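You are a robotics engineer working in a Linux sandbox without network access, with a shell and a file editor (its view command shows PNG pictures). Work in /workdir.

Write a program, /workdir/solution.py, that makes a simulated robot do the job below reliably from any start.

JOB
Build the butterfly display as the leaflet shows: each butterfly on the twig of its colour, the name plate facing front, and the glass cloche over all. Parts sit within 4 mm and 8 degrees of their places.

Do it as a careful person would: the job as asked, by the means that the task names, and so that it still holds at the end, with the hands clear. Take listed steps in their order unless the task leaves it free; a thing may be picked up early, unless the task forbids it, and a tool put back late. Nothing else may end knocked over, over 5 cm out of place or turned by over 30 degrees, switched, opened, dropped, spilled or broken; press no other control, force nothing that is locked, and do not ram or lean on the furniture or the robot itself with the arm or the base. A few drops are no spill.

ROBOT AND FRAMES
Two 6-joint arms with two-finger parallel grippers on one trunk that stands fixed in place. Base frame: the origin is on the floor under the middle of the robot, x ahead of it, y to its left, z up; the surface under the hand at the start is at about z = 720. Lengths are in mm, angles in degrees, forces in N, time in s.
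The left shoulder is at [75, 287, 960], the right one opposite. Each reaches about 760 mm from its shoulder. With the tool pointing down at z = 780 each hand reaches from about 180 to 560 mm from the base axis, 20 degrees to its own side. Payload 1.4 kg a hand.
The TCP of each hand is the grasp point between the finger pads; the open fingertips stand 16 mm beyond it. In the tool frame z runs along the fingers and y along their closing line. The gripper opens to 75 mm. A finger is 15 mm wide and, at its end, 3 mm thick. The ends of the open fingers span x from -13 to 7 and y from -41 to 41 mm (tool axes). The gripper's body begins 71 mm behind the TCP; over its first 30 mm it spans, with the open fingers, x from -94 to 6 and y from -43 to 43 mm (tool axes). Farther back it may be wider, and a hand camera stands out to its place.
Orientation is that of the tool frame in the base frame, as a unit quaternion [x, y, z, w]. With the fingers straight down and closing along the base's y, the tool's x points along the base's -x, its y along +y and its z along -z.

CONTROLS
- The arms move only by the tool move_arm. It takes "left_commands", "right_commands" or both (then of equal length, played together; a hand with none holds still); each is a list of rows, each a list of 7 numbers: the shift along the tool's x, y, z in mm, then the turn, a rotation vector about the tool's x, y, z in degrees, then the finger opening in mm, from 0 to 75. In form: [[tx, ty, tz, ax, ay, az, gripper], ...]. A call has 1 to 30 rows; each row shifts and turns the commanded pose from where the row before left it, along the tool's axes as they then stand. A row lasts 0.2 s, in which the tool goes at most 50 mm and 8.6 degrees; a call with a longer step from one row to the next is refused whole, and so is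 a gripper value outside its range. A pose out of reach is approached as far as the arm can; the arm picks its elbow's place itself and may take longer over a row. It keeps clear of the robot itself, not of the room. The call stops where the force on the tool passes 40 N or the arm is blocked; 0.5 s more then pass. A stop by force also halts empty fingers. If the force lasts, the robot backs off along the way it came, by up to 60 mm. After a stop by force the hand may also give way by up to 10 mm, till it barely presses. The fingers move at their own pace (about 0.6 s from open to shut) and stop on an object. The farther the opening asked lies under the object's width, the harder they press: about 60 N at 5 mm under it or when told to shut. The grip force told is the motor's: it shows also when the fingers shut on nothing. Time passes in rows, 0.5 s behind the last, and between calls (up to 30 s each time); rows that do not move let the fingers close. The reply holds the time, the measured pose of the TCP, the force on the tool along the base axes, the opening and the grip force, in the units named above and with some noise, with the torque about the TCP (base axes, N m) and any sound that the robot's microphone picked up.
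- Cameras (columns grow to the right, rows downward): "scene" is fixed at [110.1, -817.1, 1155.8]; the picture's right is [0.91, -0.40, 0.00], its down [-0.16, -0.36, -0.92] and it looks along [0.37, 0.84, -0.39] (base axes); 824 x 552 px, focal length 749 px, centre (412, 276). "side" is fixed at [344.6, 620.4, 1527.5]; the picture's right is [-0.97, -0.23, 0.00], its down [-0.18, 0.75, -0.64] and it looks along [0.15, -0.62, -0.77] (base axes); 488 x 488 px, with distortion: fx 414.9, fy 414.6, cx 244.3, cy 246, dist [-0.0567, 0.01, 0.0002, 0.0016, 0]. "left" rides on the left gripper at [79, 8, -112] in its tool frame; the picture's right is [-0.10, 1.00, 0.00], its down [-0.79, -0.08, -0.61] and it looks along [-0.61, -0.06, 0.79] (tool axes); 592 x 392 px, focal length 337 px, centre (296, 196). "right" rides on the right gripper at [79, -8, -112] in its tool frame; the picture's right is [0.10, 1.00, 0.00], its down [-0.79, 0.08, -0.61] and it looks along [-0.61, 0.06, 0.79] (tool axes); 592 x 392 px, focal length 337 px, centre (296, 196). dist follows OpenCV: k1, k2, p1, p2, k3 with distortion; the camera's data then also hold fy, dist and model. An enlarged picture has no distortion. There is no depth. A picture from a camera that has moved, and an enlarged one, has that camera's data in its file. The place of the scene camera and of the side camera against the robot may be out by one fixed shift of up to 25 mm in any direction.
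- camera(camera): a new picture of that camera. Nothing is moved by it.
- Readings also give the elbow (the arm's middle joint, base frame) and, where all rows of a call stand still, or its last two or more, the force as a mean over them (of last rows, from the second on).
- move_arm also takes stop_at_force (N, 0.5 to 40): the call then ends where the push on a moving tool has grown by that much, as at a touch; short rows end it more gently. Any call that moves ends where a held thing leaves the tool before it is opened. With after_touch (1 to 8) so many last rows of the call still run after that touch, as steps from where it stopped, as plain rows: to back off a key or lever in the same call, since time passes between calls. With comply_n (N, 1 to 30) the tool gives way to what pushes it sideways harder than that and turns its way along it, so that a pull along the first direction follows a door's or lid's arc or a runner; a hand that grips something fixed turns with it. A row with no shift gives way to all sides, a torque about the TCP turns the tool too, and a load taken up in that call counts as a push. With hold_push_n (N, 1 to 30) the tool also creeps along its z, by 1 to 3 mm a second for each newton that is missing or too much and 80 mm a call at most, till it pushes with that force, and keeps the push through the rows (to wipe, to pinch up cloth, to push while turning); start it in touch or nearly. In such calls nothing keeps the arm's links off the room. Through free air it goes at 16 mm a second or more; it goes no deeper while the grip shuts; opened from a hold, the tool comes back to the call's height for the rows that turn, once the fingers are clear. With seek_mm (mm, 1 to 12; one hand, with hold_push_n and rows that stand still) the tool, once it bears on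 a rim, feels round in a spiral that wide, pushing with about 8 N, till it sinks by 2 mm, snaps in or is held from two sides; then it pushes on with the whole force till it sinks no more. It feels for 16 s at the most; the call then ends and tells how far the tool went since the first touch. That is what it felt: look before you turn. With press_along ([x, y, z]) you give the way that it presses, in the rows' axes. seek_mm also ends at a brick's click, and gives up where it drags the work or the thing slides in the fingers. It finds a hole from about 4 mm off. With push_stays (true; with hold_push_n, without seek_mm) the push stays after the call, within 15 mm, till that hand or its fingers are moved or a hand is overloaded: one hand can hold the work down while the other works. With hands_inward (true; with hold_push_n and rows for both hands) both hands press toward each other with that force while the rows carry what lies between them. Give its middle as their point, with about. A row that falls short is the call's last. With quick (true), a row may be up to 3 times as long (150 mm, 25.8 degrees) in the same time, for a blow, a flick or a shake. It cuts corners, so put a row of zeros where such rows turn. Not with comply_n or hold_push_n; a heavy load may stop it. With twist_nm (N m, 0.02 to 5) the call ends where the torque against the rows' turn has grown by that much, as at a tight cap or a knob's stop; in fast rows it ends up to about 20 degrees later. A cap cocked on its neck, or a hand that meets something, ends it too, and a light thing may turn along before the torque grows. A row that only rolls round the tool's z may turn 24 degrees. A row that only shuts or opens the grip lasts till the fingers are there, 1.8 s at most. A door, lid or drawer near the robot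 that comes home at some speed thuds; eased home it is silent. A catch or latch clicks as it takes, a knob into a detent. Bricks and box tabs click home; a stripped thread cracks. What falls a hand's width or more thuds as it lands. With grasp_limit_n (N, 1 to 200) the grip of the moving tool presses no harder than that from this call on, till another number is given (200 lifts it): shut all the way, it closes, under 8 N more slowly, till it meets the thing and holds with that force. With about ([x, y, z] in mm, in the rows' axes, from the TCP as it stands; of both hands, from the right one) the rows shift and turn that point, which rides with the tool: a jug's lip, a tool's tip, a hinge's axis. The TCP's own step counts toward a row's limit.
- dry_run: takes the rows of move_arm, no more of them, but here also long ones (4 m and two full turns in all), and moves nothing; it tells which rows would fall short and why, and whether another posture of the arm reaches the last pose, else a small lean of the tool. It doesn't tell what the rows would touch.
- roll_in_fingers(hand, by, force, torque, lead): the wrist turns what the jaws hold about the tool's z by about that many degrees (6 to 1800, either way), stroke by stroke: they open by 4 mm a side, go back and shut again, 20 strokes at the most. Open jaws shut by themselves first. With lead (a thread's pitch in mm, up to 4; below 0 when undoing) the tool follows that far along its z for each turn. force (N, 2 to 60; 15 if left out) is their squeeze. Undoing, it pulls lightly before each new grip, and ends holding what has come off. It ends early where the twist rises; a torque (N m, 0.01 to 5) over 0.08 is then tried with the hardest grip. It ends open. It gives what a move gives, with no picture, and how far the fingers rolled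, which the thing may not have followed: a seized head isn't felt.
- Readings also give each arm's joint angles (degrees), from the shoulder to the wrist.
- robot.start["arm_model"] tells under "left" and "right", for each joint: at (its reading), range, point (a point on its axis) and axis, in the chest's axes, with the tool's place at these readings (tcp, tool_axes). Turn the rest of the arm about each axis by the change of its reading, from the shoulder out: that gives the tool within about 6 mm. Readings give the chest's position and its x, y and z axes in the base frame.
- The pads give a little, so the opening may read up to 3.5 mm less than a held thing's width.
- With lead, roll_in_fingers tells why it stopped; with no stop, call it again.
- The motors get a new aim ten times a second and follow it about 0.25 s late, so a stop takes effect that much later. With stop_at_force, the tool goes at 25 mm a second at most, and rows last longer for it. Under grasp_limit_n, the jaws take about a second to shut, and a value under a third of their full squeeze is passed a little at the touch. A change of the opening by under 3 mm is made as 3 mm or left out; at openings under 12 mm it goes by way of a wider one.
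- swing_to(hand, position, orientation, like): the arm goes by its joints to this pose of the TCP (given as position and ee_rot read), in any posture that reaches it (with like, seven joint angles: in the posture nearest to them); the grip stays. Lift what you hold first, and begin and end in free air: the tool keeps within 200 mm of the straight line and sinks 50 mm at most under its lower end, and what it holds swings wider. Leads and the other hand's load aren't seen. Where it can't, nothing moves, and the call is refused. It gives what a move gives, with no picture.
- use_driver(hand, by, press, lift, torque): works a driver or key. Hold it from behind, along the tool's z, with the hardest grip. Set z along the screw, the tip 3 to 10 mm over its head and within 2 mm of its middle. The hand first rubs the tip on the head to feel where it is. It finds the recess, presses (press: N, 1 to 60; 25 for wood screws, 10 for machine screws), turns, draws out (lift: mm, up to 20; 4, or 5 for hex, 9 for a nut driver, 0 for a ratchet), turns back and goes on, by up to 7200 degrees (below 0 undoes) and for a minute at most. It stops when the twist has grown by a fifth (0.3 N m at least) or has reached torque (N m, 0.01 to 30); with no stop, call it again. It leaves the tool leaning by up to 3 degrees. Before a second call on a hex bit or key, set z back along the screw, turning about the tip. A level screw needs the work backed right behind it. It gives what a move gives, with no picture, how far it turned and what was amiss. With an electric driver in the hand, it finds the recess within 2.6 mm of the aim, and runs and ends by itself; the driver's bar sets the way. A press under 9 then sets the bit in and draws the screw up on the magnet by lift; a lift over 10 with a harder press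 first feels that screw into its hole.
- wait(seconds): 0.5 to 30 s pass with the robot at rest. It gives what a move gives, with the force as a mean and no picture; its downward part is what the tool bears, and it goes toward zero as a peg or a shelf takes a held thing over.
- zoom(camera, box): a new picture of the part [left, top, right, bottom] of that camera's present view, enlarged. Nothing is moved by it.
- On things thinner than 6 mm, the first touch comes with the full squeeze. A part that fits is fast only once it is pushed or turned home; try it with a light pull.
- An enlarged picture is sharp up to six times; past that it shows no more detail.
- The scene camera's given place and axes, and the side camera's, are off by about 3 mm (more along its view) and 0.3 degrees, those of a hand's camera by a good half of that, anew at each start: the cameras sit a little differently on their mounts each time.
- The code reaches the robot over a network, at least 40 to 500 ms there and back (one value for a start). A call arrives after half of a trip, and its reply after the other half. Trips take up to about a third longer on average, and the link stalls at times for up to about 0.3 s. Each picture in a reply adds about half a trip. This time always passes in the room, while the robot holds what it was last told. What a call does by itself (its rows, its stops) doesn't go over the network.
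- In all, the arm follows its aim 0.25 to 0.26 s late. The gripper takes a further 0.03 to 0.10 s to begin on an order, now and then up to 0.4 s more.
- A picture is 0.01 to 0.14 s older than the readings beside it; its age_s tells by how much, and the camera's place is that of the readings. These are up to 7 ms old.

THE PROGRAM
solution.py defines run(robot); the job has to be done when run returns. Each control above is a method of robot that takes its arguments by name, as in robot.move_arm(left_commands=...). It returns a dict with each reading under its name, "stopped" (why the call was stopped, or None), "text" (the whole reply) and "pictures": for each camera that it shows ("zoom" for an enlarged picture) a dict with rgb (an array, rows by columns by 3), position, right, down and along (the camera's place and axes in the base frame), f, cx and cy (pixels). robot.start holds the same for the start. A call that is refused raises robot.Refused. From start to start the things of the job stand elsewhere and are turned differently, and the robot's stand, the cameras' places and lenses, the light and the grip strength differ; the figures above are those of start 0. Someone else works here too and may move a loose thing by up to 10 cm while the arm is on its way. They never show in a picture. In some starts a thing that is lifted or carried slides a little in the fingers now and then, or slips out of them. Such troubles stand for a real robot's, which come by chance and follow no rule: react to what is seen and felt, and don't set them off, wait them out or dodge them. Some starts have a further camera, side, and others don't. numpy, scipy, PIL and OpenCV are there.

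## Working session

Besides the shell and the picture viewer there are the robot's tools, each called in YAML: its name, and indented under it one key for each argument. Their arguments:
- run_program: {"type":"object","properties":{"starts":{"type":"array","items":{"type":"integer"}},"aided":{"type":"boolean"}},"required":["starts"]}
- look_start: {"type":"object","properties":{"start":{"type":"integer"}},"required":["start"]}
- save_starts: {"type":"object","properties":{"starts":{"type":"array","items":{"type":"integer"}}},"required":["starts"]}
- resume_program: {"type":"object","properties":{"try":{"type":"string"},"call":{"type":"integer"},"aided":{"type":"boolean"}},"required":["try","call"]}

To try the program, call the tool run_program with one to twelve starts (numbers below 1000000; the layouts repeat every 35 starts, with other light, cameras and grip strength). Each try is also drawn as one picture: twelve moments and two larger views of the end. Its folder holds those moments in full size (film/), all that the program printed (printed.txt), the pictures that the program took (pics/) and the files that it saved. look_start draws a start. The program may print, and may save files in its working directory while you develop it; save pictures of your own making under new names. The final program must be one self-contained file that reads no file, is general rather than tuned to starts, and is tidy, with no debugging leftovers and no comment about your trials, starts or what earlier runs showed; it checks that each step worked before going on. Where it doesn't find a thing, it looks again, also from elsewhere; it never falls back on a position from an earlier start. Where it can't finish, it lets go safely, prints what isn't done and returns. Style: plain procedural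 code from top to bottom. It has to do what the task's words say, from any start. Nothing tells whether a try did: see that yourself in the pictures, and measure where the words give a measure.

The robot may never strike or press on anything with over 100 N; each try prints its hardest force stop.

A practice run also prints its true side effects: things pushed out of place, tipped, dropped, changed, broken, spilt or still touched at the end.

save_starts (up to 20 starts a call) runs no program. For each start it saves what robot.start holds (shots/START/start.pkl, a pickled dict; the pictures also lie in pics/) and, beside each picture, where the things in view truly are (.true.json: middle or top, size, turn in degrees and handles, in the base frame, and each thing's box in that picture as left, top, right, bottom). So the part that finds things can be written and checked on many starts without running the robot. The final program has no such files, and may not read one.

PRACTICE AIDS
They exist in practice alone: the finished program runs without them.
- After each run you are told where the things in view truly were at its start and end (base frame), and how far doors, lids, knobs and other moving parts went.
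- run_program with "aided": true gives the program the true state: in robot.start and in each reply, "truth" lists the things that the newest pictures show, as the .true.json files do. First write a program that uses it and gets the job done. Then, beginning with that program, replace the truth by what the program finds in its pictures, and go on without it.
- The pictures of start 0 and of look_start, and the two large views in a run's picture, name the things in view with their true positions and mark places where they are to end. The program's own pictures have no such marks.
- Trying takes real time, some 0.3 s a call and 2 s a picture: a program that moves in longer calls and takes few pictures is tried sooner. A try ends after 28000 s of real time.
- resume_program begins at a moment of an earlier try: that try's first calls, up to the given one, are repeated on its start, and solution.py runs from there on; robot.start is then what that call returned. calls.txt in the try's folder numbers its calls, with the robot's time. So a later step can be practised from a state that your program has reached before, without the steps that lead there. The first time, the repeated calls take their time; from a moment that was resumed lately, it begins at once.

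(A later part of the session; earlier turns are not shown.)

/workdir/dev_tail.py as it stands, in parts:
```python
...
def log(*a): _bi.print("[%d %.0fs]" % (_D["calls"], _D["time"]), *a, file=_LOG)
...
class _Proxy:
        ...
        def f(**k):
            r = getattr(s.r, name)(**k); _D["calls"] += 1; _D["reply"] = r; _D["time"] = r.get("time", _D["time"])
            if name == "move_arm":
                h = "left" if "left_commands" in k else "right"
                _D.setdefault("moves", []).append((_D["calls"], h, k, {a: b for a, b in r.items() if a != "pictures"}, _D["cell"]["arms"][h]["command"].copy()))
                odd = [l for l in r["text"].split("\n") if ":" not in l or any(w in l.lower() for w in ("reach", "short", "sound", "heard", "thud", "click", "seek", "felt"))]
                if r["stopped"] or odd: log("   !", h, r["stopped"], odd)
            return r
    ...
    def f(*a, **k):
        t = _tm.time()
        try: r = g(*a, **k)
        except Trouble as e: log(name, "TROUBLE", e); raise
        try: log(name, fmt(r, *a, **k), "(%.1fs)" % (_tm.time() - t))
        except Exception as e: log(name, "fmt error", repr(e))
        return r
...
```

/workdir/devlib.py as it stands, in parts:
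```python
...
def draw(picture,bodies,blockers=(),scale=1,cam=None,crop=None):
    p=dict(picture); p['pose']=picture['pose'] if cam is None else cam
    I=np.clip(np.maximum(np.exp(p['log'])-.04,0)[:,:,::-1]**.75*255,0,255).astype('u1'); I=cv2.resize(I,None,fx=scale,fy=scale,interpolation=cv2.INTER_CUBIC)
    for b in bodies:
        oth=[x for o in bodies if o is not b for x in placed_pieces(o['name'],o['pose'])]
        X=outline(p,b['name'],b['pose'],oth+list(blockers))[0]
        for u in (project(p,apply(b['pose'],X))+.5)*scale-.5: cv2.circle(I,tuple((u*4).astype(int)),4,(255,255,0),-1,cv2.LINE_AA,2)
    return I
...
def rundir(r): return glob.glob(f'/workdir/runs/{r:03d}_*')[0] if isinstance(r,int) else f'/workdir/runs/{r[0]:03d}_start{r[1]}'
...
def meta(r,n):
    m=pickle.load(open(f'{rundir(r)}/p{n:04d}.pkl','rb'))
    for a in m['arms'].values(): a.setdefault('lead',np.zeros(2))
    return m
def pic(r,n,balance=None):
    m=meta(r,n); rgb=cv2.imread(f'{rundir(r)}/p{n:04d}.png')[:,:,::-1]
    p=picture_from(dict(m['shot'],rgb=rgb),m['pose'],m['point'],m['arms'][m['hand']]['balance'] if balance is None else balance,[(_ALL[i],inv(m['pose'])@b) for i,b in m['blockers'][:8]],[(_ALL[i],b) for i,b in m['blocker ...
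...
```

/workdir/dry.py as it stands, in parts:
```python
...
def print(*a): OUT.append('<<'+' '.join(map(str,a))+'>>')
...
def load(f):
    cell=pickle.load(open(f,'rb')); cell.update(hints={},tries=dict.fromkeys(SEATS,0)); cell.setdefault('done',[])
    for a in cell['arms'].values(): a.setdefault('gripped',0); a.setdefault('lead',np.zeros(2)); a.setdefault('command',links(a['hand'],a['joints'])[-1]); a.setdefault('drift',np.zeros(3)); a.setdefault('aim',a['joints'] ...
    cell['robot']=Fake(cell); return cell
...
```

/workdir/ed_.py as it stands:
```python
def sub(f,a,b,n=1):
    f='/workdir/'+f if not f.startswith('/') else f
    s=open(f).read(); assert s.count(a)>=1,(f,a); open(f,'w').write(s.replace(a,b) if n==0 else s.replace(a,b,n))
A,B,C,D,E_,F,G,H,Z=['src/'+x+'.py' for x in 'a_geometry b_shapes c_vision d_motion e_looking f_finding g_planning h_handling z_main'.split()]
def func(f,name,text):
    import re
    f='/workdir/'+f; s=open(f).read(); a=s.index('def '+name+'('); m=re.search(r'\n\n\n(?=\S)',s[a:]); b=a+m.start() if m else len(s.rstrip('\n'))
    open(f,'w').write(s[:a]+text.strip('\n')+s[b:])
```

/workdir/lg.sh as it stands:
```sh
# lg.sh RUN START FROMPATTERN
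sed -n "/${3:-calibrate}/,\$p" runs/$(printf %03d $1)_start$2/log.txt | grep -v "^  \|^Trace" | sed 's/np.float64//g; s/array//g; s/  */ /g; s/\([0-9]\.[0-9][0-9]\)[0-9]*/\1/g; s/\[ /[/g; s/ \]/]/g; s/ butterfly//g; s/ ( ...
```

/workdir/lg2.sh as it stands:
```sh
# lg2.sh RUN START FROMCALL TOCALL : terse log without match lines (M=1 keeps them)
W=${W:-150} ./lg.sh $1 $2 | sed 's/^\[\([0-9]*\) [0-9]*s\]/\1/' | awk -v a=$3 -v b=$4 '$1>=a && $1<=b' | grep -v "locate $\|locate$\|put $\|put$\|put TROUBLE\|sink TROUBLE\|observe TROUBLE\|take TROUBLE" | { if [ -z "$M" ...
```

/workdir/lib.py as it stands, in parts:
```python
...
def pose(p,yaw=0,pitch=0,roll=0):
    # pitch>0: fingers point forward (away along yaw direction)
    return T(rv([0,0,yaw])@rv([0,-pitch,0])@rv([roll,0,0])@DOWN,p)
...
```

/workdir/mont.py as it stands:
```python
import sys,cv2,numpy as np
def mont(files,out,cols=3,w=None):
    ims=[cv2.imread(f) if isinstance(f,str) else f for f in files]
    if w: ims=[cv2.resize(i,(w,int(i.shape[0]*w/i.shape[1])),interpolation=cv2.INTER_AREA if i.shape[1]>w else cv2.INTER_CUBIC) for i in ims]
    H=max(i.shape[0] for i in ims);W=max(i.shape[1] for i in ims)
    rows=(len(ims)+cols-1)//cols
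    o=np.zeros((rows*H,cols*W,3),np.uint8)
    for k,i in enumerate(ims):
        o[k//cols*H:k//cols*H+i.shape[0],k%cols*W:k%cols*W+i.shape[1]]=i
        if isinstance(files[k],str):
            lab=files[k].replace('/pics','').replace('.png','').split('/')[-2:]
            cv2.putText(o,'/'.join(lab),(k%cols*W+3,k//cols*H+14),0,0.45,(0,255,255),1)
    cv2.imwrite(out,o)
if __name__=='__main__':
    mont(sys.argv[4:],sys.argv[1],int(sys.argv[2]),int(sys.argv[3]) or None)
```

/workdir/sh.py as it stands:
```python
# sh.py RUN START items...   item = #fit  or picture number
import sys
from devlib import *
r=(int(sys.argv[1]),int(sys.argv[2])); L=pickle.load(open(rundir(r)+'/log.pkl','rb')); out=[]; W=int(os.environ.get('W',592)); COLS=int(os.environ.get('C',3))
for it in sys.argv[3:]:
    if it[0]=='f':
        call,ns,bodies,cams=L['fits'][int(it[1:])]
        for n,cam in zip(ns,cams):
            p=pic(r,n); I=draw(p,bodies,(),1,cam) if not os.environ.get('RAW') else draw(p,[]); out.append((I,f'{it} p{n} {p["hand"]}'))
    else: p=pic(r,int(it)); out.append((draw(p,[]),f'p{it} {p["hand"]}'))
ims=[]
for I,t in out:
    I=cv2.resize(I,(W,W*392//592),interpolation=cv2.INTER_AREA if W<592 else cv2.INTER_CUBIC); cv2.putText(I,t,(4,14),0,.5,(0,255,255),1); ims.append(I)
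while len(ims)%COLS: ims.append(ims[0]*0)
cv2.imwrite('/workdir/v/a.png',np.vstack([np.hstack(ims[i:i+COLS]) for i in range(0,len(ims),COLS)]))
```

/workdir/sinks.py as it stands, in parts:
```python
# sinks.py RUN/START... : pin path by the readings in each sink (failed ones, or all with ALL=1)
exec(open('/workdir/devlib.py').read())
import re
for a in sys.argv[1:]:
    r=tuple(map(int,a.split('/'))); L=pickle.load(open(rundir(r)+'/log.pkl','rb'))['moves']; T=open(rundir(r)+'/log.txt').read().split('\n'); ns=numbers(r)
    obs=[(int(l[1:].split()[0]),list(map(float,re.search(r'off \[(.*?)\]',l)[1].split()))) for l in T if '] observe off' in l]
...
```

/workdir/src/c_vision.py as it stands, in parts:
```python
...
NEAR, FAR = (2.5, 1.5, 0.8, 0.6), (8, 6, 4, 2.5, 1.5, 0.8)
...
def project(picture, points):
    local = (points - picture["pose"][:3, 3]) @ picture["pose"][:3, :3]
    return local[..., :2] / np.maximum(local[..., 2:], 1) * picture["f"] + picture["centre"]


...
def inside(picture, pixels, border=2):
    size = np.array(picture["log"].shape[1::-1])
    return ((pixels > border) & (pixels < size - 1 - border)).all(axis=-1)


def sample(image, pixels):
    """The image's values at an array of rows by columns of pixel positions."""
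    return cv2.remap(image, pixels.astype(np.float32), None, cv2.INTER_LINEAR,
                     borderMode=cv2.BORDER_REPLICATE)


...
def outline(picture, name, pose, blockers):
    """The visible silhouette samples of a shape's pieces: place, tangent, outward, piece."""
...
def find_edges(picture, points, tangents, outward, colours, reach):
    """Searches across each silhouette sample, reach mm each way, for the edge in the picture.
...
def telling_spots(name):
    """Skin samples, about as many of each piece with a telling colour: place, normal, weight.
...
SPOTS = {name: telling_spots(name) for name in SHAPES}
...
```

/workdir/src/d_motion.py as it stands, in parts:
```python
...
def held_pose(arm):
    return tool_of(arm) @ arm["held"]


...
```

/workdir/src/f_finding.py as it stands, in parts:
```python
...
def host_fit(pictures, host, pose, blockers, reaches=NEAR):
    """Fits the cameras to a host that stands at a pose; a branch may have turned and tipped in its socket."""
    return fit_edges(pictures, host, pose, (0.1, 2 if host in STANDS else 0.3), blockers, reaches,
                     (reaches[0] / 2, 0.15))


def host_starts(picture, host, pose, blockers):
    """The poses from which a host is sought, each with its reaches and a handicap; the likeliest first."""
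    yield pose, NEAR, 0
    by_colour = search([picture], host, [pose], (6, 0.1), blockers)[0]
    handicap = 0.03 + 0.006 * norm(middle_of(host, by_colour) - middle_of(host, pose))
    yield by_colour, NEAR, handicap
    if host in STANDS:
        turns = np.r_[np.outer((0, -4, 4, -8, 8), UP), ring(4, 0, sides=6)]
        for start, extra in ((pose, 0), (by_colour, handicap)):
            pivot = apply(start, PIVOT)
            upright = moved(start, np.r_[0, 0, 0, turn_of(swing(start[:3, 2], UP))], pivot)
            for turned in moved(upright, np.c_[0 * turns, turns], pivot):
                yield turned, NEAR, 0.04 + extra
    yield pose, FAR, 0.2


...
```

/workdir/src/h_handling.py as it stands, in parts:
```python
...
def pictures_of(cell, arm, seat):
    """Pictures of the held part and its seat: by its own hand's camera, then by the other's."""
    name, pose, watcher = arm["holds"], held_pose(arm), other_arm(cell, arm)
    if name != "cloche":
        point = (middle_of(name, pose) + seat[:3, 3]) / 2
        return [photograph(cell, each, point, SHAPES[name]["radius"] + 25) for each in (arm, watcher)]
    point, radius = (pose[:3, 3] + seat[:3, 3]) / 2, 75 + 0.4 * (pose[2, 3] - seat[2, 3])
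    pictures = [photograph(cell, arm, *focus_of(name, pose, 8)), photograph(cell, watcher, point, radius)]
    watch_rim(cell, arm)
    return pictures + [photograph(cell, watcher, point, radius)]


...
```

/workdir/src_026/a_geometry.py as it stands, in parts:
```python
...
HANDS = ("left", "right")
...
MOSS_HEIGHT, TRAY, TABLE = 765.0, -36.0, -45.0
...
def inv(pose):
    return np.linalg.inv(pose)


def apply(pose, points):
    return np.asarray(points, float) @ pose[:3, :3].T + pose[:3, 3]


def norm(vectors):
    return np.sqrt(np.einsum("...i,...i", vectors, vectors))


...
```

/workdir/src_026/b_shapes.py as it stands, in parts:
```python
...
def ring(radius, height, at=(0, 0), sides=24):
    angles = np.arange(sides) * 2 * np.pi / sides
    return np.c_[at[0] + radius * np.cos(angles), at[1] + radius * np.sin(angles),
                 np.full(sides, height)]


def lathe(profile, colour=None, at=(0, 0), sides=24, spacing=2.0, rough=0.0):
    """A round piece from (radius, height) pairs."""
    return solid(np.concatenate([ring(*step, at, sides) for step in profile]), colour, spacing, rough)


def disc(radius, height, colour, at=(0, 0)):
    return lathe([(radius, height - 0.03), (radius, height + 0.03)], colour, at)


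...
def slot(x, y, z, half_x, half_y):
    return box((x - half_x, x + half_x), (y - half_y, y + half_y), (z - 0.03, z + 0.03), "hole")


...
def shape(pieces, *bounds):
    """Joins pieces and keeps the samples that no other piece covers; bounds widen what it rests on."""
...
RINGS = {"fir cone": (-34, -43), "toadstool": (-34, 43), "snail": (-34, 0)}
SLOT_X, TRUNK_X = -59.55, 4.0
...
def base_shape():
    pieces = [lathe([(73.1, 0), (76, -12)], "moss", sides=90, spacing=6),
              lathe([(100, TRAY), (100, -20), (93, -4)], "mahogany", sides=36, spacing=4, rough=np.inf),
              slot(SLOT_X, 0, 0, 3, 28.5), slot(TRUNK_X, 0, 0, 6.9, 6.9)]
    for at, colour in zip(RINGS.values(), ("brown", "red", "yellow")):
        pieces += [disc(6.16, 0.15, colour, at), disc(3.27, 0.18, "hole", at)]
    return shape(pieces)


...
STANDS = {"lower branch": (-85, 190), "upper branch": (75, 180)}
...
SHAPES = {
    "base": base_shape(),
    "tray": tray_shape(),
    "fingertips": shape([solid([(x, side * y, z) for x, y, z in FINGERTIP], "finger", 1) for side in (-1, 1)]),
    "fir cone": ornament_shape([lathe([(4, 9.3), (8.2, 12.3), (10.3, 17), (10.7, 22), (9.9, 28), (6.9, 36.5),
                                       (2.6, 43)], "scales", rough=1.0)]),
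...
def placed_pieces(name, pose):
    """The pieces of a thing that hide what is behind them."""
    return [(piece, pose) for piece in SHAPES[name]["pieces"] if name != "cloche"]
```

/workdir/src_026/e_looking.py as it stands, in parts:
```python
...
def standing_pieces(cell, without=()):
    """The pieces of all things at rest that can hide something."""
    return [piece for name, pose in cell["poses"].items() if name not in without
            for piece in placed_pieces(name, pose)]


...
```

View /workdir/v/a.png

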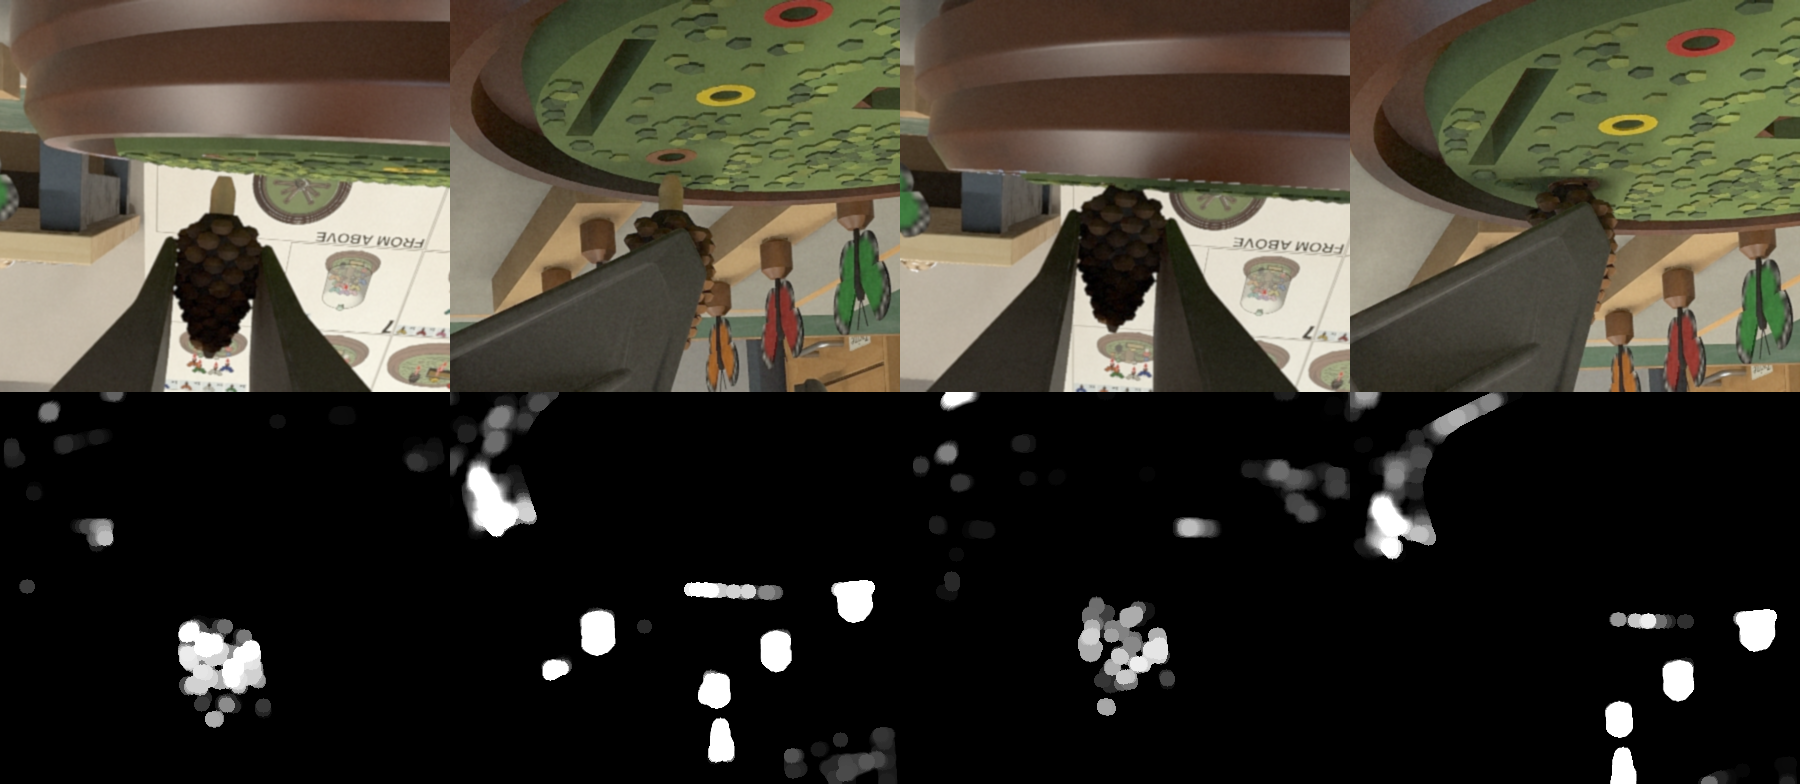

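```bash
cd /workdir && export OMP_NUM_THREADS=1; M=1 W=170 ./lg2.sh 26 37 860 1000 | grep -v fit_held; W=600 C=3 python3 sh.py 26 37 $(python3 -c "
import glob
ns=sorted(int(f[-8:-4]) for f in glob.glob('runs/026_start37/p[0-9]*.pkl')); print(*[n for n in ns if n<=892][-6:])")
```

```text
862 registered #269 [859, 860, 862] base s0.66 tilt 0.0 yaw 0.0 [0. -0. -0.] [-0.5 1.3 -0.8] [0.7 -0.6 0.2]
862 observe off [2.1 -2.4 150.8 -0.5 0. 0.1] drift [-0.2 0.2 -0.]
867 registered #271 [864, 865, 867] base s0.57 tilt 0.0 yaw 0.0 [0. -0. -0.] [1.9 0.1 -1.] [-0.2 -0.4 -0.6]
867 observe off [-0.4 -1.9 149.2 -0.5 -0. -0.3] drift [-0.2 0.2 -0.]
875 registered #273 [872, 873, 875] base s0.67 tilt 0.0 yaw 0.0 [-0. -0. -0.] [-0.3 -0.2 -0.6] [0.5 0.4 -0.4]
875 observe off [0.6 1.9 102.9 -0.6 -0.4 -0.2] drift [-0.4 0.2 -0.]
885 registered #275 [882, 883, 885] base s0.55 tilt 0.0 yaw 0.0 [-0.1 -0. -0.] [0.3 -0.3 0.1] [-0.2 -0.5 0.1]
885 observe off [1. 1.1 60.5 0. -0.4 0.1] drift [-0.7 0.1 -0.]
892 registered #277 [889, 890, 892] base NONE
892 PRINT cloche: the base is not seen where it was; trying again
904 follow_base [0. 0. 0. 0. 0. 0.] fit [-0.6 -0.1 0. 0. -0. 0.2] s0.65
904 plan cloche merit 1 left [4 -8 203] y-60 p74
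912 registered #278 [909, 910, 912] base s0.54 tilt 0.0 yaw 0.0 [-0. -0. -0.] [-0.7 -0.5 -0.9] [0.5 1.8 -0.4]
912 observe off [-1.7 -1.4 200.6 0.6 1.1 0.] drift [-0.9 0.1 -0.]
920 registered #280 [917, 918, 920] base s0.63 tilt 0.0 yaw 0.0 [-0. -0. -0.] [0.5 1.8 -0.4] [-0.3 -0.6 -0.9]
920 observe off [-1.7 -1.7 200.6 -0.2 0.1 -0.2] drift [-1.2 0.1 -0.]
927 registered #282 [924, 925, 927] base s0.53 tilt 0.0 yaw 0.0 [0. -0. -0.] [-0.2 -0.6 -0.8] [0.7 1.8 -0.7]
927 observe off [3.3 0.3 183.4 -0.2 -0.2 0.] drift [-1. -0.1 -0.]
938 registered #284 [935, 936, 938] base s0.72 tilt 0.0 yaw 0.0 [0.1 0. -0.] [1.1 1.8 -0.7] [-0. 0.9 -1.1]
938 observe off [1.1 0.4 151.8 0.3 0.8 -0.3] drift [-0.4 0.1 -0.]
949 registered #286 [946, 947, 949] base s0.75 tilt 0.0 yaw 0.0 [-0. 0. -0.] [-0.2 1.6 -0.9] [0.4 0.7 0.1]
949 observe off [3.2 3.8 100.6 -0.3 -0.8 0.] drift [-0.5 0.3 -0.]
956 registered #288 [953, 954, 956] base s0.69 tilt 0.0 yaw 0.0 [-0. 0. -0.] [0.6 0.7 -0.] [-0.6 -0.5 -0.3]
956 observe off [-2.5 -3.1 105.5 -0.5 -0.5 -0.4] drift [-0.8 0.4 -0.]
962 registered #290 [959, 960, 962] base s0.68 tilt 0.0 yaw 0.0 [-0.1 0. 0.] [-0.7 -0.3 -0.3] [-0.1 1.4 0.1]
962 observe off [-0.5 -0.2 103.9 0.1 0.1 0.1] drift [-1.1 0.5 -0.]
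972 registered #292 [969, 970, 972] base s0.70 tilt 0.0 yaw 0.0 [-0.1 -0. 0.] [-0.9 1. 1.] [-0.2 -1. 0.1]
972 observe off [0.4 1.4 57.8 0.4 -0.1 0.3] drift [-1.4 0.4 -0.]
984 registered #294 [981, 982, 984] base s0.53 tilt 0.0 yaw 0.0 [-0.1 -0. 0.] [-0.3 -1.1 0.3] [-1.1 0.2 1.1]
984 observe off [0.9 -0.9 25.9 0.6 0.1 0.] drift [-1.6 0.4 -0.]
992 registered #296 [989, 990, 992] base s0.53 tilt 0.0 yaw 0.0 [-0.1 -0. -0.] [-0.5 -0.1 1.2] [0. -1. 0.4]
992 observe off [-0.8 0. 1.5 0.5 0.1 -0.1] drift [-1.7 0.4 -0.]
996 registered #298 [993, 994, 996] base s0.47 tilt 0.0 yaw 0.0 [-0.1 -0.1 0.] [0.1 -1.2 0.4] [-0.2 -0.4 0.9]
996 observe off [-0. 0.2 1.5 0.6 0.1 0.1] drift [-1.7 0.4 -0.]
996 sink [0.3 0.3 1.3]
```

View /workdir/v/a.png

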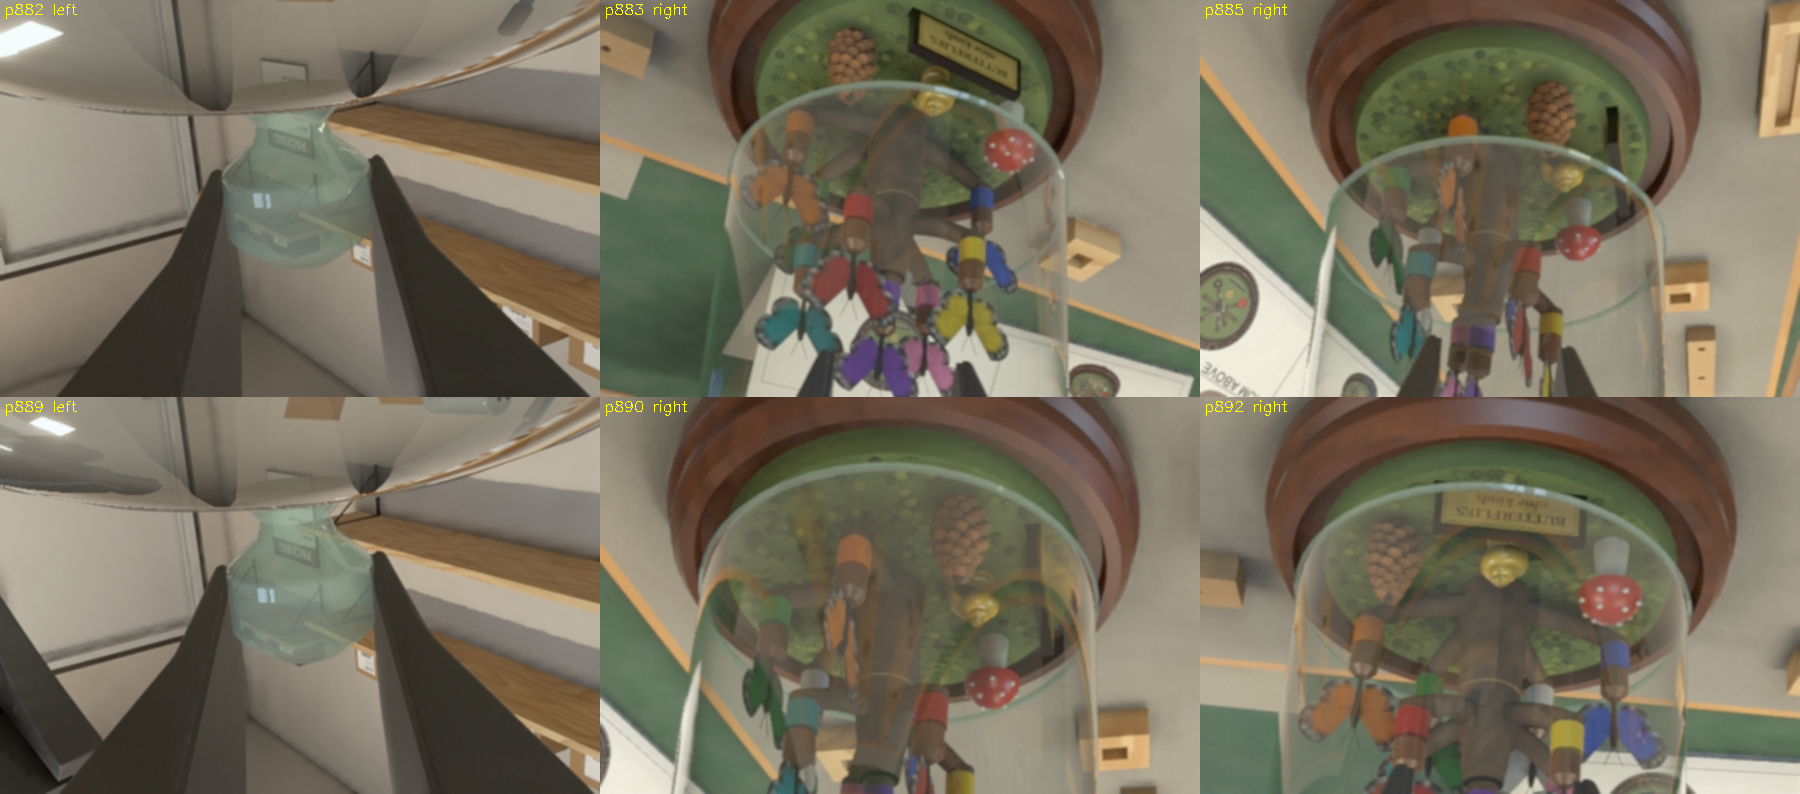

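```bash
cd /workdir && export OMP_NUM_THREADS=1; cat > t3.py <<'E'
exec(open('/workdir/devlib.py').read())
# space carving of the base's profile in (r,z)
rs,zs=np.arange(80,112,.25),np.arange(4,-42,-.25); ang=np.radians(np.arange(0,360,3.)); acc=[]
for r in [(26,37),(26,24),(26,50)]:
    L=pickle.load(open(rundir(r)+'/log.pkl','rb'))['fits']; k=0
    for call,ns,bodies,cams in L:
        if bodies[0]['name']!='base': continue
        k+=1
        if k%3: continue
        for n,cam in zip(ns,cams):
            p=dict(pic(r,n),pose=inv(bodies[0]['pose'])@cam); e=p['pose'][:3,3]
            if not inside(p,project(p,ring(98,-25))).any(): continue
            lg=p['log']; grey=np.float32((lg[...,0]-lg[...,1]<0.13)&(lg[...,1]>-1.6))
            X=np.stack(np.broadcast_arrays(rs[None,:,None]*np.cos(ang),rs[None,:,None]*np.sin(ang),zs[:,None,None]),-1).reshape(-1,len(ang),3)
            u=project(p,X); v=sample(grey,u)*inside(p,u); near=np.cos(ang-np.arctan2(e[1],e[0]))>0.1
            acc.append((np.degrees(np.arctan2(e[2]+20,norm(e[:2]))),np.sort(v[:,near],axis=1)[:,-4].reshape(len(zs),len(rs))))
el=np.array([a for a,_ in acc]); A=np.array([b for _,b in acc]); print(np.sort(el).round()); ims=[]
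for lo,hi in ((-5,25),(25,42),(42,90)):
    ok=(el>lo)&(el<=hi)&(A[:,100,30]<.5); I=A[ok].mean(0); I=cv2.cvtColor(cv2.resize(np.uint8(255*I/I.max()),None,fx=4,fy=4),cv2.COLOR_GRAY2BGR); print(ok.sum())
    for x in range(80,112,4): cv2.line(I,((x-80)*16+2,0),((x-80)*16+2,999),(0,160,0),1); cv2.putText(I,str(x),((x-80)*16+3,12),0,.4,(0,0,255))
    for z in range(4,-42,-4): cv2.line(I,(0,(4-z)*16+2),(999,(4-z)*16+2),(0,160,0),1); cv2.putText(I,str(z),(0,(4-z)*16),0,.4,(0,0,255))
    ims.append(I)
cv2.imwrite('v/a.png',np.hstack(ims))
E
python3 t3.py
```

```text
[ 6.  8.  8.  8.  8. 17. 19. 19. 20. 20. 21. 21. 28. 28. 29. 29. 29. 30. 31. 31. 31. 32. 34. 34. 34. 34. 34. 35. 35. 35. 36. 36. 36. 36. 36. 36. 36. 36. 37. 37. 37. 38.
 38. 38. 38. 39. 40. 40. 40. 40. 41. 41. 42. 43. 43. 44. 45. 45. 45. 45. 45. 45. 45. 45. 45. 45. 45. 45. 45. 45. 45. 45. 45. 45. 45. 45. 45. 45. 46. 46. 46. 46. 46. 46.
 46. 46. 46. 46. 46. 46. 46. 46. 46. 46. 46. 47. 47. 47. 48. 49. 49. 49. 49. 49. 52. 53. 53. 54. 54. 54. 54. 54. 54. 54. 54. 54. 54. 54. 58. 59. 62. 62. 62. 62. 64. 68.
 70. 72. 76. 77. 77. 79.]
12
40
72
```

View /workdir/v/a.png

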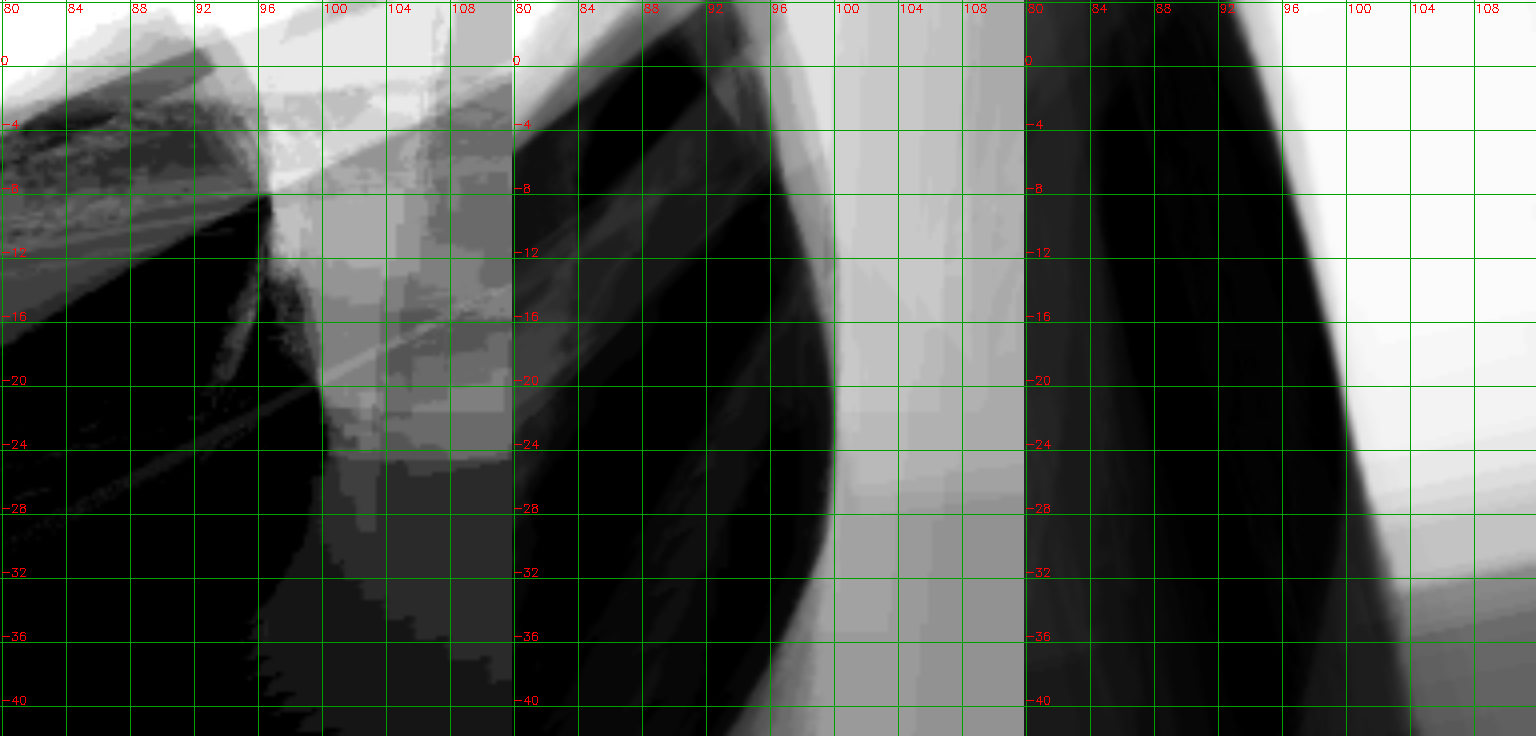

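```bash
cd /workdir && export OMP_NUM_THREADS=1; cat > t3.py <<'E'
exec(open('/workdir/devlib.py').read())
OLD=SHAPES['base'],SPOTS['base']
def base_shape(d=0):
    pieces = [lathe([(73.1, 0), (76, -12)], "moss", sides=90, spacing=6),
              lathe([(99.5, -23), (96.5, -8), (93, -4)], "mahogany", sides=36, spacing=4, rough=np.inf),
              lathe([(96.4+d, TRAY), (99.8+d, -30), (100.1+d, -22)], "mahogany", sides=96, spacing=6.6, rough=0.4),
              slot(SLOT_X, 0, 0, 3, 28.5), slot(TRUNK_X, 0, 0, 6.9, 6.9)]
    for at, colour in zip(RINGS.values(), ("brown", "red", "yellow")):
        pieces += [disc(6.16, 0.15, colour, at), disc(3.27, 0.18, "hole", at)]
    return shape(pieces)
SHAPES['base']=base_shape(); NEW=SHAPES['base'],telling_spots('base')
res=[];prof=[]
for r in [(26,37),(26,24),(26,50),(26,14),(26,22),(26,53)]:
    L=pickle.load(open(rundir(r)+'/log.pkl','rb'))['fits']; k=0
    for call,ns,bodies,cams in L:
        if bodies[0]['name']!='base': continue
        k+=1
        if k%3 and call!=892: continue
        for n,cam in zip(ns,cams):
            M=meta(r,n); p=pic(r,n); bl=standing_pieces(M,['base']); out=[]
            for a in M['arms'].values():
                if a['holds']: bl+=placed_pieces(a['holds'],held_pose(a))
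            for S in (OLD,NEW):
                SHAPES['base'],SPOTS['base']=S; f=host_fit([p],'base',M['poses']['base'],bl); out+=[f['support'],f['sought'][0],*apply(inv(f['pose'])@f['pictures'][0]['pose']@inv(p['pose']),np.zeros(3))]
            if out[6]<5: continue
            res.append([r[1],n,any(a['holds']=='cloche' for a in M['arms'].values()),*out])
            q=dict(p,pose=cam); X,T,O,W=outline(q,'base',np.eye(4),bl); s=W==2
            if s.sum()>5 and out[0]>.6:
                pl,st=find_edges(q,X[s],T[s],O[s],SHAPES['base']['colours'][W[s]],1.5); miss=-np.sum(pl*(X[s]-cam[:3,3]),1)*np.sign(np.sum(pl*O[s],1)); prof+=list(np.c_[np.degrees(np.arcsin(O[s][:,2])),miss,st])
R=np.array(res); P=np.array(prof)
for c in (0,1):
    x=R[R[:,2]==c]; print(len(x),'old',np.percentile(x[:,3],[0,5,25,50]),'new',np.percentile(x[:,8],[0,5,25,50]),'shift diff',np.percentile(norm(x[:,5:8]-x[:,10:13]),[50,90,100]))
for lo in range(-70,20,10):
    x=P[(P[:,0]>=lo)&(P[:,0]<lo+10)]; 
    if len(x): print(lo,len(x),np.percentile(x[:,1],[25,50,75]),np.median(x[:,2]).round(2))
print(R[np.argsort(R[:,8])[:8]])
E
python3 t3.py
```

```text
210 old [0.32 0.61 0.76 0.83] new [0.32 0.61 0.77 0.83] shift diff [0.09 0.25 1.41]
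44 old [0.24 0.33 0.44 0.54] new [0.24 0.34 0.53 0.6 ] shift diff [0.37 0.75 1.22]
-70 2 [-0.5  -0.36 -0.22] 0.07
-60 14 [-0.86 -0.11  0.95] 0.09
-50 28 [-1.05 -0.85 -0.08] 0.1
-40 46 [-1.08 -0.8  -0.4 ] 0.57
-30 99 [-0.4  -0.27 -0.11] 0.43
-20 103 [-0.34 -0.13  0.01] 0.15
-10 231 [-0.94 -0.61 -0.31] 0.73
0 352 [-0.47 -0.3  -0.06] 0.8
10 585 [-0.29 -0.05  0.15] 0.75
[[  53.   1084.      1.      0.24   56.      0.75   -0.27    0.05    0.24   56.      0.75   -0.27    0.05]
 [  50.    183.      0.      0.32   80.      1.25    0.36   -1.05    0.32   80.      1.25    0.36   -1.05]
 [  53.   1109.      1.      0.35   81.      1.89   -1.13   -0.82    0.33  109.      1.88   -0.77   -0.64]
 [  24.   1000.      1.      0.34   37.      0.14   -0.07    0.13    0.34   37.      0.14   -0.07    0.13]
 [  37.    925.      1.      0.35   16.     -0.22   -0.55   -0.83    0.35   16.     -0.22   -0.55   -0.83]
 [  50.    229.      0.      0.39  203.      1.33    0.36    0.46    0.37  220.      1.29    0.24    0.5 ]
 [  50.    218.      0.      0.38  260.      1.65    0.94   -0.01    0.38  270.      1.61    0.96    0.03]
 [  37.    841.      1.      0.38   24.      0.25   -0.77   -0.72    0.4    25.      0.2    -0.74   -0.67]]
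```

```bash
cd /workdir && export OMP_NUM_THREADS=1; cat > e.py <<'E'
from ed_ import *
sub(B,'''              lathe([(100, TRAY), (100, -20), (93, -4)], "mahogany", sides=36, spacing=4, rough=np.inf),
''','''              lathe([(99.4, -23), (96.5, -8), (93, -4)], "mahogany", sides=36, spacing=4, rough=np.inf),
              lathe([(95.6, TRAY), (99.3, -30), (100, -22)], "mahogany", sides=96, spacing=6.6, rough=0.4),
''')
E
python3 e.py; cat > t2.py <<'E'
exec(open('/workdir/devlib.py').read())
ims=[]
for r,n in [((26,37),890),((26,37),892),((26,53),1084),((26,53),1109),((26,50),229),((26,50),183)]:
    M=meta(r,n); p=pic(r,n); bl=standing_pieces(M,['base']); f=host_fit([p],'base',M['poses']['base'],bl); print(n,f['support'],f['sought'])
    ims.append(draw(f['pictures'][0],[dict(name='base',pose=f['pose'])],bl))
cv2.imwrite('v/a.png',np.vstack([np.hstack(ims[:3]),np.hstack(ims[3:])]))
E
python3 t2.py
```

```text
890 0.44360902255639095 [123.]
892 0.48 [115.]
1084 0.24242424242424243 [56.]
1109 0.3025210084033613 [109.]
229 0.388 [240.]
183 0.32222222222222224 [80.]
```

View /workdir/v/a.png

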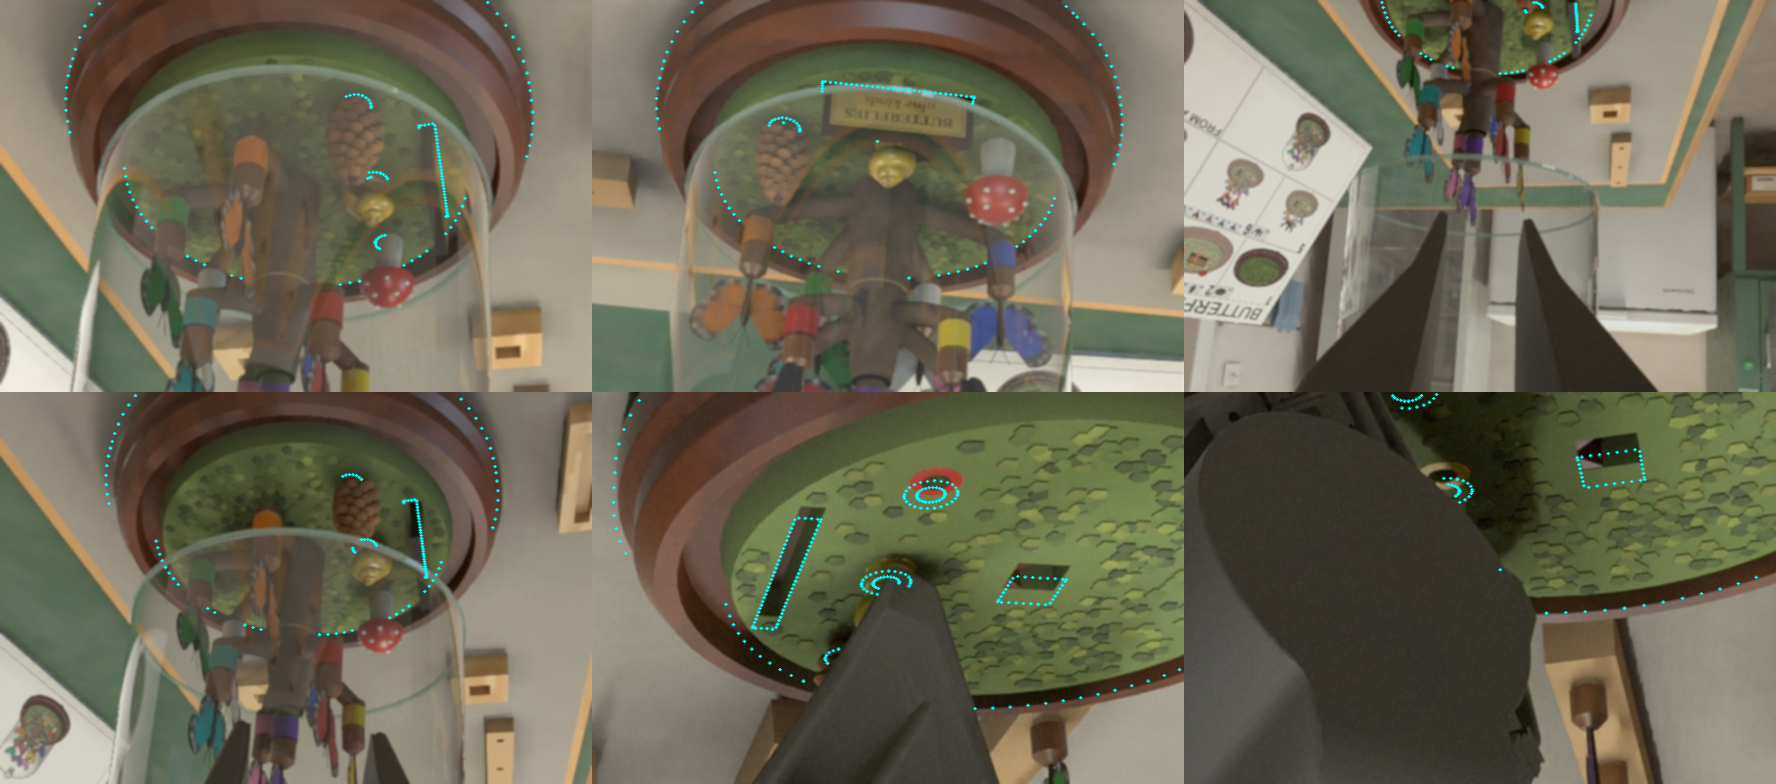

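```bash
cd /workdir && export OMP_NUM_THREADS=1; cat > e.py <<'E'
from ed_ import *
sub(F,"    yield pose, FAR, 0.2\n","    yield pose, FAR, 0.2 if host in STANDS else 0.05\n")
sub(H,"75 + 0.4 * (pose[2, 3] - seat[2, 3])","90 + 0.35 * (pose[2, 3] - seat[2, 3])")
E
python3 e.py; cat > cams.py <<'E'
exec(open('/workdir/devlib.py').read())
for a in sys.argv[1:]:
    r=tuple(map(int,a.split('/'))); L=pickle.load(open(rundir(r)+'/log.pkl','rb'))['fits']; E={h:[] for h in HANDS}
    for call,ns,bodies,cams in L:
        if bodies[0]['name'] not in ('base',*STANDS) or norm(bodies[0]['pose'][:2,3])>50: continue
        for n,cam in zip(ns,cams):
            M=meta(r,n); c=bodies[0]['pose'][:3,3]; E[M['hand']].append([n,*(apply(cam@inv(M['pose']),c)-c),*M['arms'][M['hand']]['joints']])
    for h in HANDS:
        x=np.array(E[h]); d=norm(x[:,1:4]); print(a,h,np.percentile(d,[50,90,100]),x[d.argmax()].round(0),M['arms'][h]['offsets'],M['arms'][h]['lead'])
E
python3 cams.py 26/14 26/22 26/24 26/37 26/50 26/53
```

```text
26/14 left [1.2  2.21 3.74] [496.   4.  -0.   0. -80.   3.  84.  73.  27. -50.] [-0.48  0.02  0.18 -0.89  0.14 -1.4 ] [-3.75 -0.2 ]
26/14 right [1.01 1.79 2.53] [694.  -0.  -2.   1.  16.  24. 103.  44.  17. 108.] [-0.78  0.33  0.41  1.01  3.44 -0.24] [ 4.25 -5.17]
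26/22 left [1.35 2.09 3.22] [605.  -2.  -2.  -1. -31.  56.  55.  42. -58.  57.] [-1.07  0.23  0.76 -0.69  1.14  2.42] [-2.9  -1.71]
26/22 right [0.86 1.6  2.35] [633.  -0.  -0.   2.   4.  -5. 143.  -1.  34. -26.] [-1.05 -0.15  0.27 -0.16  0.43 -3.06] [-0.66 -0.65]
26/24 left [1.23 2.43 2.94] [829.   2.  -1.   2. -50.   2.  84.  59.   7. -15.] [0.25 0.12 0.45 2.34 0.17 2.61] [ 9.83 -0.26]
26/24 right [1.2  2.71 7.83] [1018.   -2.   -7.    4.   -9.   24.   79.   77.   45.  -95.] [ 0.4   0.07  0.63  3.37 -0.86  1.13] [18.16 -0.76]
26/37 left [1.18 1.82 2.68] [382.   3.  -0.   1. -48.   4. 120.  14.  17. -17.] [ 0.81  0.   -0.09  1.58 -0.1  -1.32] [6.63 0.15]
26/37 right [1.27 2.01 3.27] [604.   0.  -3.   1.  21.  49.  58.  52.  31. -55.] [0.66 0.49 0.43 0.2  0.05 1.74] [ 0.85 -0.07]
26/50 left [1.62 2.98 5.43] [233.  -1.   2.   5.   0.  -8. 118.  53. -41.  65.] [-1.28 -0.23  0.33  0.67 -0.82  1.49] [2.8  1.23]
26/50 right [1.13 2.02 2.86] [775.  -3.   1.  -0.   8.  45.  61.  76.  13. 103.] [-1.15 -0.58  0.02 -2.44 -1.91 -4.25] [-10.25   2.86]
26/53 left [1.28 2.16 3.22] [1033.   -2.   -2.   -1.  -44.   45.   55.   55.   19.  -38.] [ 0.82  0.5   0.33  0.05  3.25 -2.86] [ 0.2  -4.88]
26/53 right [1.9  3.61 8.1 ] [1092.    1.   -8.    3.    0.   27.   75.   58.   41.  -70.] [1.53 0.03 0.48 3.86 1.03 3.32] [22.08 -7.91]
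```

```bash
cd /workdir && cat recal.py; cat sight.py | head -30; ls v | head -60 | tr '\n' ' '
```

```text
# recal.py run/start... : redo the calibration from logged pictures; errors at the later pictures (v/g*.pkl)
exec(open('/workdir/devlib.py').read())
def recal(r):
    arms,D=pickle.load(open('v/g%d_%d.pkl'%r,'rb')); L=open(rundir(r)+'/log.txt').read().split('\n')
    ends=[int(l[1:].split()[0]) for l in L if 'calibrate' in l]; out={}
    for h,lo,hi in (('right',0,ends[0]),('left',ends[0],ends[1])):
        cal=[d for d in D if d['hand']==h and lo<d['n']<=hi]; late=[d for d in D if d['hand']==h and not d['cal']]
        arm=dict(arms[h],lead=np.zeros(2),load=0); new=dict(arm); start=meta(r,cal[0]['n'])['arms'][h]['mount']; t=time.time()
        fit_arm(new,start,[(d['j'],d['play'],d['seen'],d['W']) for d in cal],[pic(r,d['n'],np.ones(3)) for d in cal]); t=time.time()-t
        def err(a): return np.array([apply(true_tool(dict(a,play=d['play']),d['j'])@a['camera']@d['seen'],d['mid'])-d['mid'] for d in late]).reshape(-1,3)
        e0,e1=norm(err(arm)),norm(err(new)); out[h]=new
        if __name__=='__main__' and len(late): print(r,h,len(cal),len(late),'old',np.percentile(e0,[50,90,100]).round(1),'new',np.percentile(e1,[50,90,100]).round(1),'lead',new['lead'].round(1),'off',new['offsets'].round(1),'cam',(inv(new['lens'])@new['camera'])[:3,3].round(1),'q3min %.0f'%min(d['j'][2] for d in cal),'%.1fs'%t)
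    return out
if __name__=='__main__':
    for a in sys.argv[1:]: recal(tuple(map(int,a.split('/'))))
from devlib import *
out={}
for r,top in [((17,18),430),((17,15),470),((17,9),620),((17,7),560),((17,0),640)]:
    S=[]; ns=[n for n in numbers(r) if n<top]; final=meta(r,ns[60])['arms']
    for n in ns:
        m=meta(r,n); h=m['hand']
        if 'base' not in m['poses']: continue
        arm=dict(final[h],play=m['arms'][h]['play'],load=0); p=pic(r,n,final[h]['balance']); q=joints_for(h,camera_of(m['shot'])@inv(arm['lens']))
        new=true_tool(arm,q)@arm['camera']; fix=new@inv(p['pose']); p['blockers']=[(a,fix@b if i<8 else b) for i,(a,b) in enumerate(p['blockers'])]; p['pose']=new
        if inside(p,project(p,ring(50,0))).mean()<.45: continue
        bl=[x for k,v in m['poses'].items() if k not in('base','tray') for x in placed_pieces(k,v)]
        for a in m['arms'].values():
            if a['holds']: bl+=placed_pieces(a['holds'],held_pose(a))
        best=None
        for st in (np.eye(4),search([p],'base',[np.eye(4)],(4,4,4,.3,.3,.3),bl)[0]):
            b=dict(name='base',pose=st,doubt=(10,2)); _,M=fit_edges([p],[b],bl,reaches=(4,3,2.5,1.5,1,.7),slack=(.4,.04))
            if best is None or b['support']>best[0]['support']: best=b,M
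        b,M=best
        if b['support']>.72: S.append((n,h,q,arm['play'],inv(p['pose'])@b['pose'],np.linalg.cholesky(inv(inv(M)[:6,:6])).T,show(b['pose']),b['support']))
    out[r]=(S,final); print(r,len(S),flush=True)
pickle.dump(out,open('v/sight.pkl','wb'))
D.pkl V.pkl a.png b.png bo.pkl bo2_20_15.pkl bo2_21_0.pkl bo2_21_13.pkl bo2_21_18.pkl br1.txt br2.txt c.png cell1.pkl cell11.pkl cell13.pkl cell15.pkl cell18.pkl cell2.pkl cell7.pkl d1.txt d2.txt g20_0.pkl g20_15.pkl g20_18.pkl g20_2.pkl g20_7.pkl g21_0.pkl g21_13.pkl g21_18.pkl g21_3.pkl lag.npy o1.txt o2.txt o31.txt o32.5.txt seq.pkl sight.pkl trem.pkl 
```

```bash
cd /workdir && cat gather.py
```

```text
# gather.py run/start... : camera poses measured against the base (+branches) for all pictures that show it
exec(open('/workdir/devlib.py').read())
for a in sys.argv[1:]:
    r=tuple(map(int,a.split('/'))); ns=numbers(r); out=[]
    first=int(sorted(glob.glob(rundir(r)+'/cp*.pkl'))[0][-8:-4]); arms=meta(r,[n for n in ns if n<=first][-1])['arms']
    for n in ns[2:]:
        m=meta(r,n)
        if 'base' not in m['poses'] or norm(m['point'][:2])>100 or any(x['holds']=='cloche' for x in m['arms'].values()) or (n>first and ('cloche' not in m['poses'] or norm(m['poses']['cloche'][:2,3])<100)): continue
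        arm=dict(arms[m['hand']],play=m['arms'][m['hand']]['play'],load=0); j=joints_for(arm['hand'],camera_of(m['shot'])@inv(arm['lens']))
        if any(o['hand']==m['hand'] and np.abs(o['j']-j).max()<2 for o in out): continue
        p=pic(r,n,arm['balance']); p['pose']=true_tool(arm,j)@arm['camera']
        if n<first:
            s=sight_base(p,np.eye(4),(8,1))
            if not s: continue
            cam=inv(s[0])@p['pose']; host='base'; mid=SHAPES['base']['middle']; W=s[1]; pose=s[0]; known=np.eye(4)
        else:
            host='lower branch' if 'lower branch' in m['poses'] and norm(m['poses']['lower branch'][:2,3])<10 else 'base'
            if host!='base' and m['point'][2]>80: host='upper branch'
            if host not in m['poses'] or tilt_of(m['poses'][host])>1.5: continue
            known=m['poses'][host]; bl=standing_pieces(m,[host])+[x for e in m['arms'].values() if e['holds'] for x in placed_pieces(e['holds'],held_pose(e))]
            f=max((fit_edges([p],host,s,(8,.7),bl,slack=(.4,.04)) for s in (known,search([p],host,[known],(6,.1),bl)[0])),key=lambda f:f['support'])
            if f['support']<.75: continue
            pose=f['pose']; W=np.linalg.cholesky(inv(inv(f['information'])[:6,:6])).T; mid=middle_of(host,known)
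        out.append(dict(n=n,hand=m['hand'],j=j,play=arm['play'],seen=inv(p['pose'])@pose@inv(known),W=W,mid=mid,cal=n<first,err=mid-apply(pose@inv(known),mid)))
    pickle.dump((arms,out),open('v/g%d_%d.pkl'%r,'wb')); print(a,len(out),flush=True)
```

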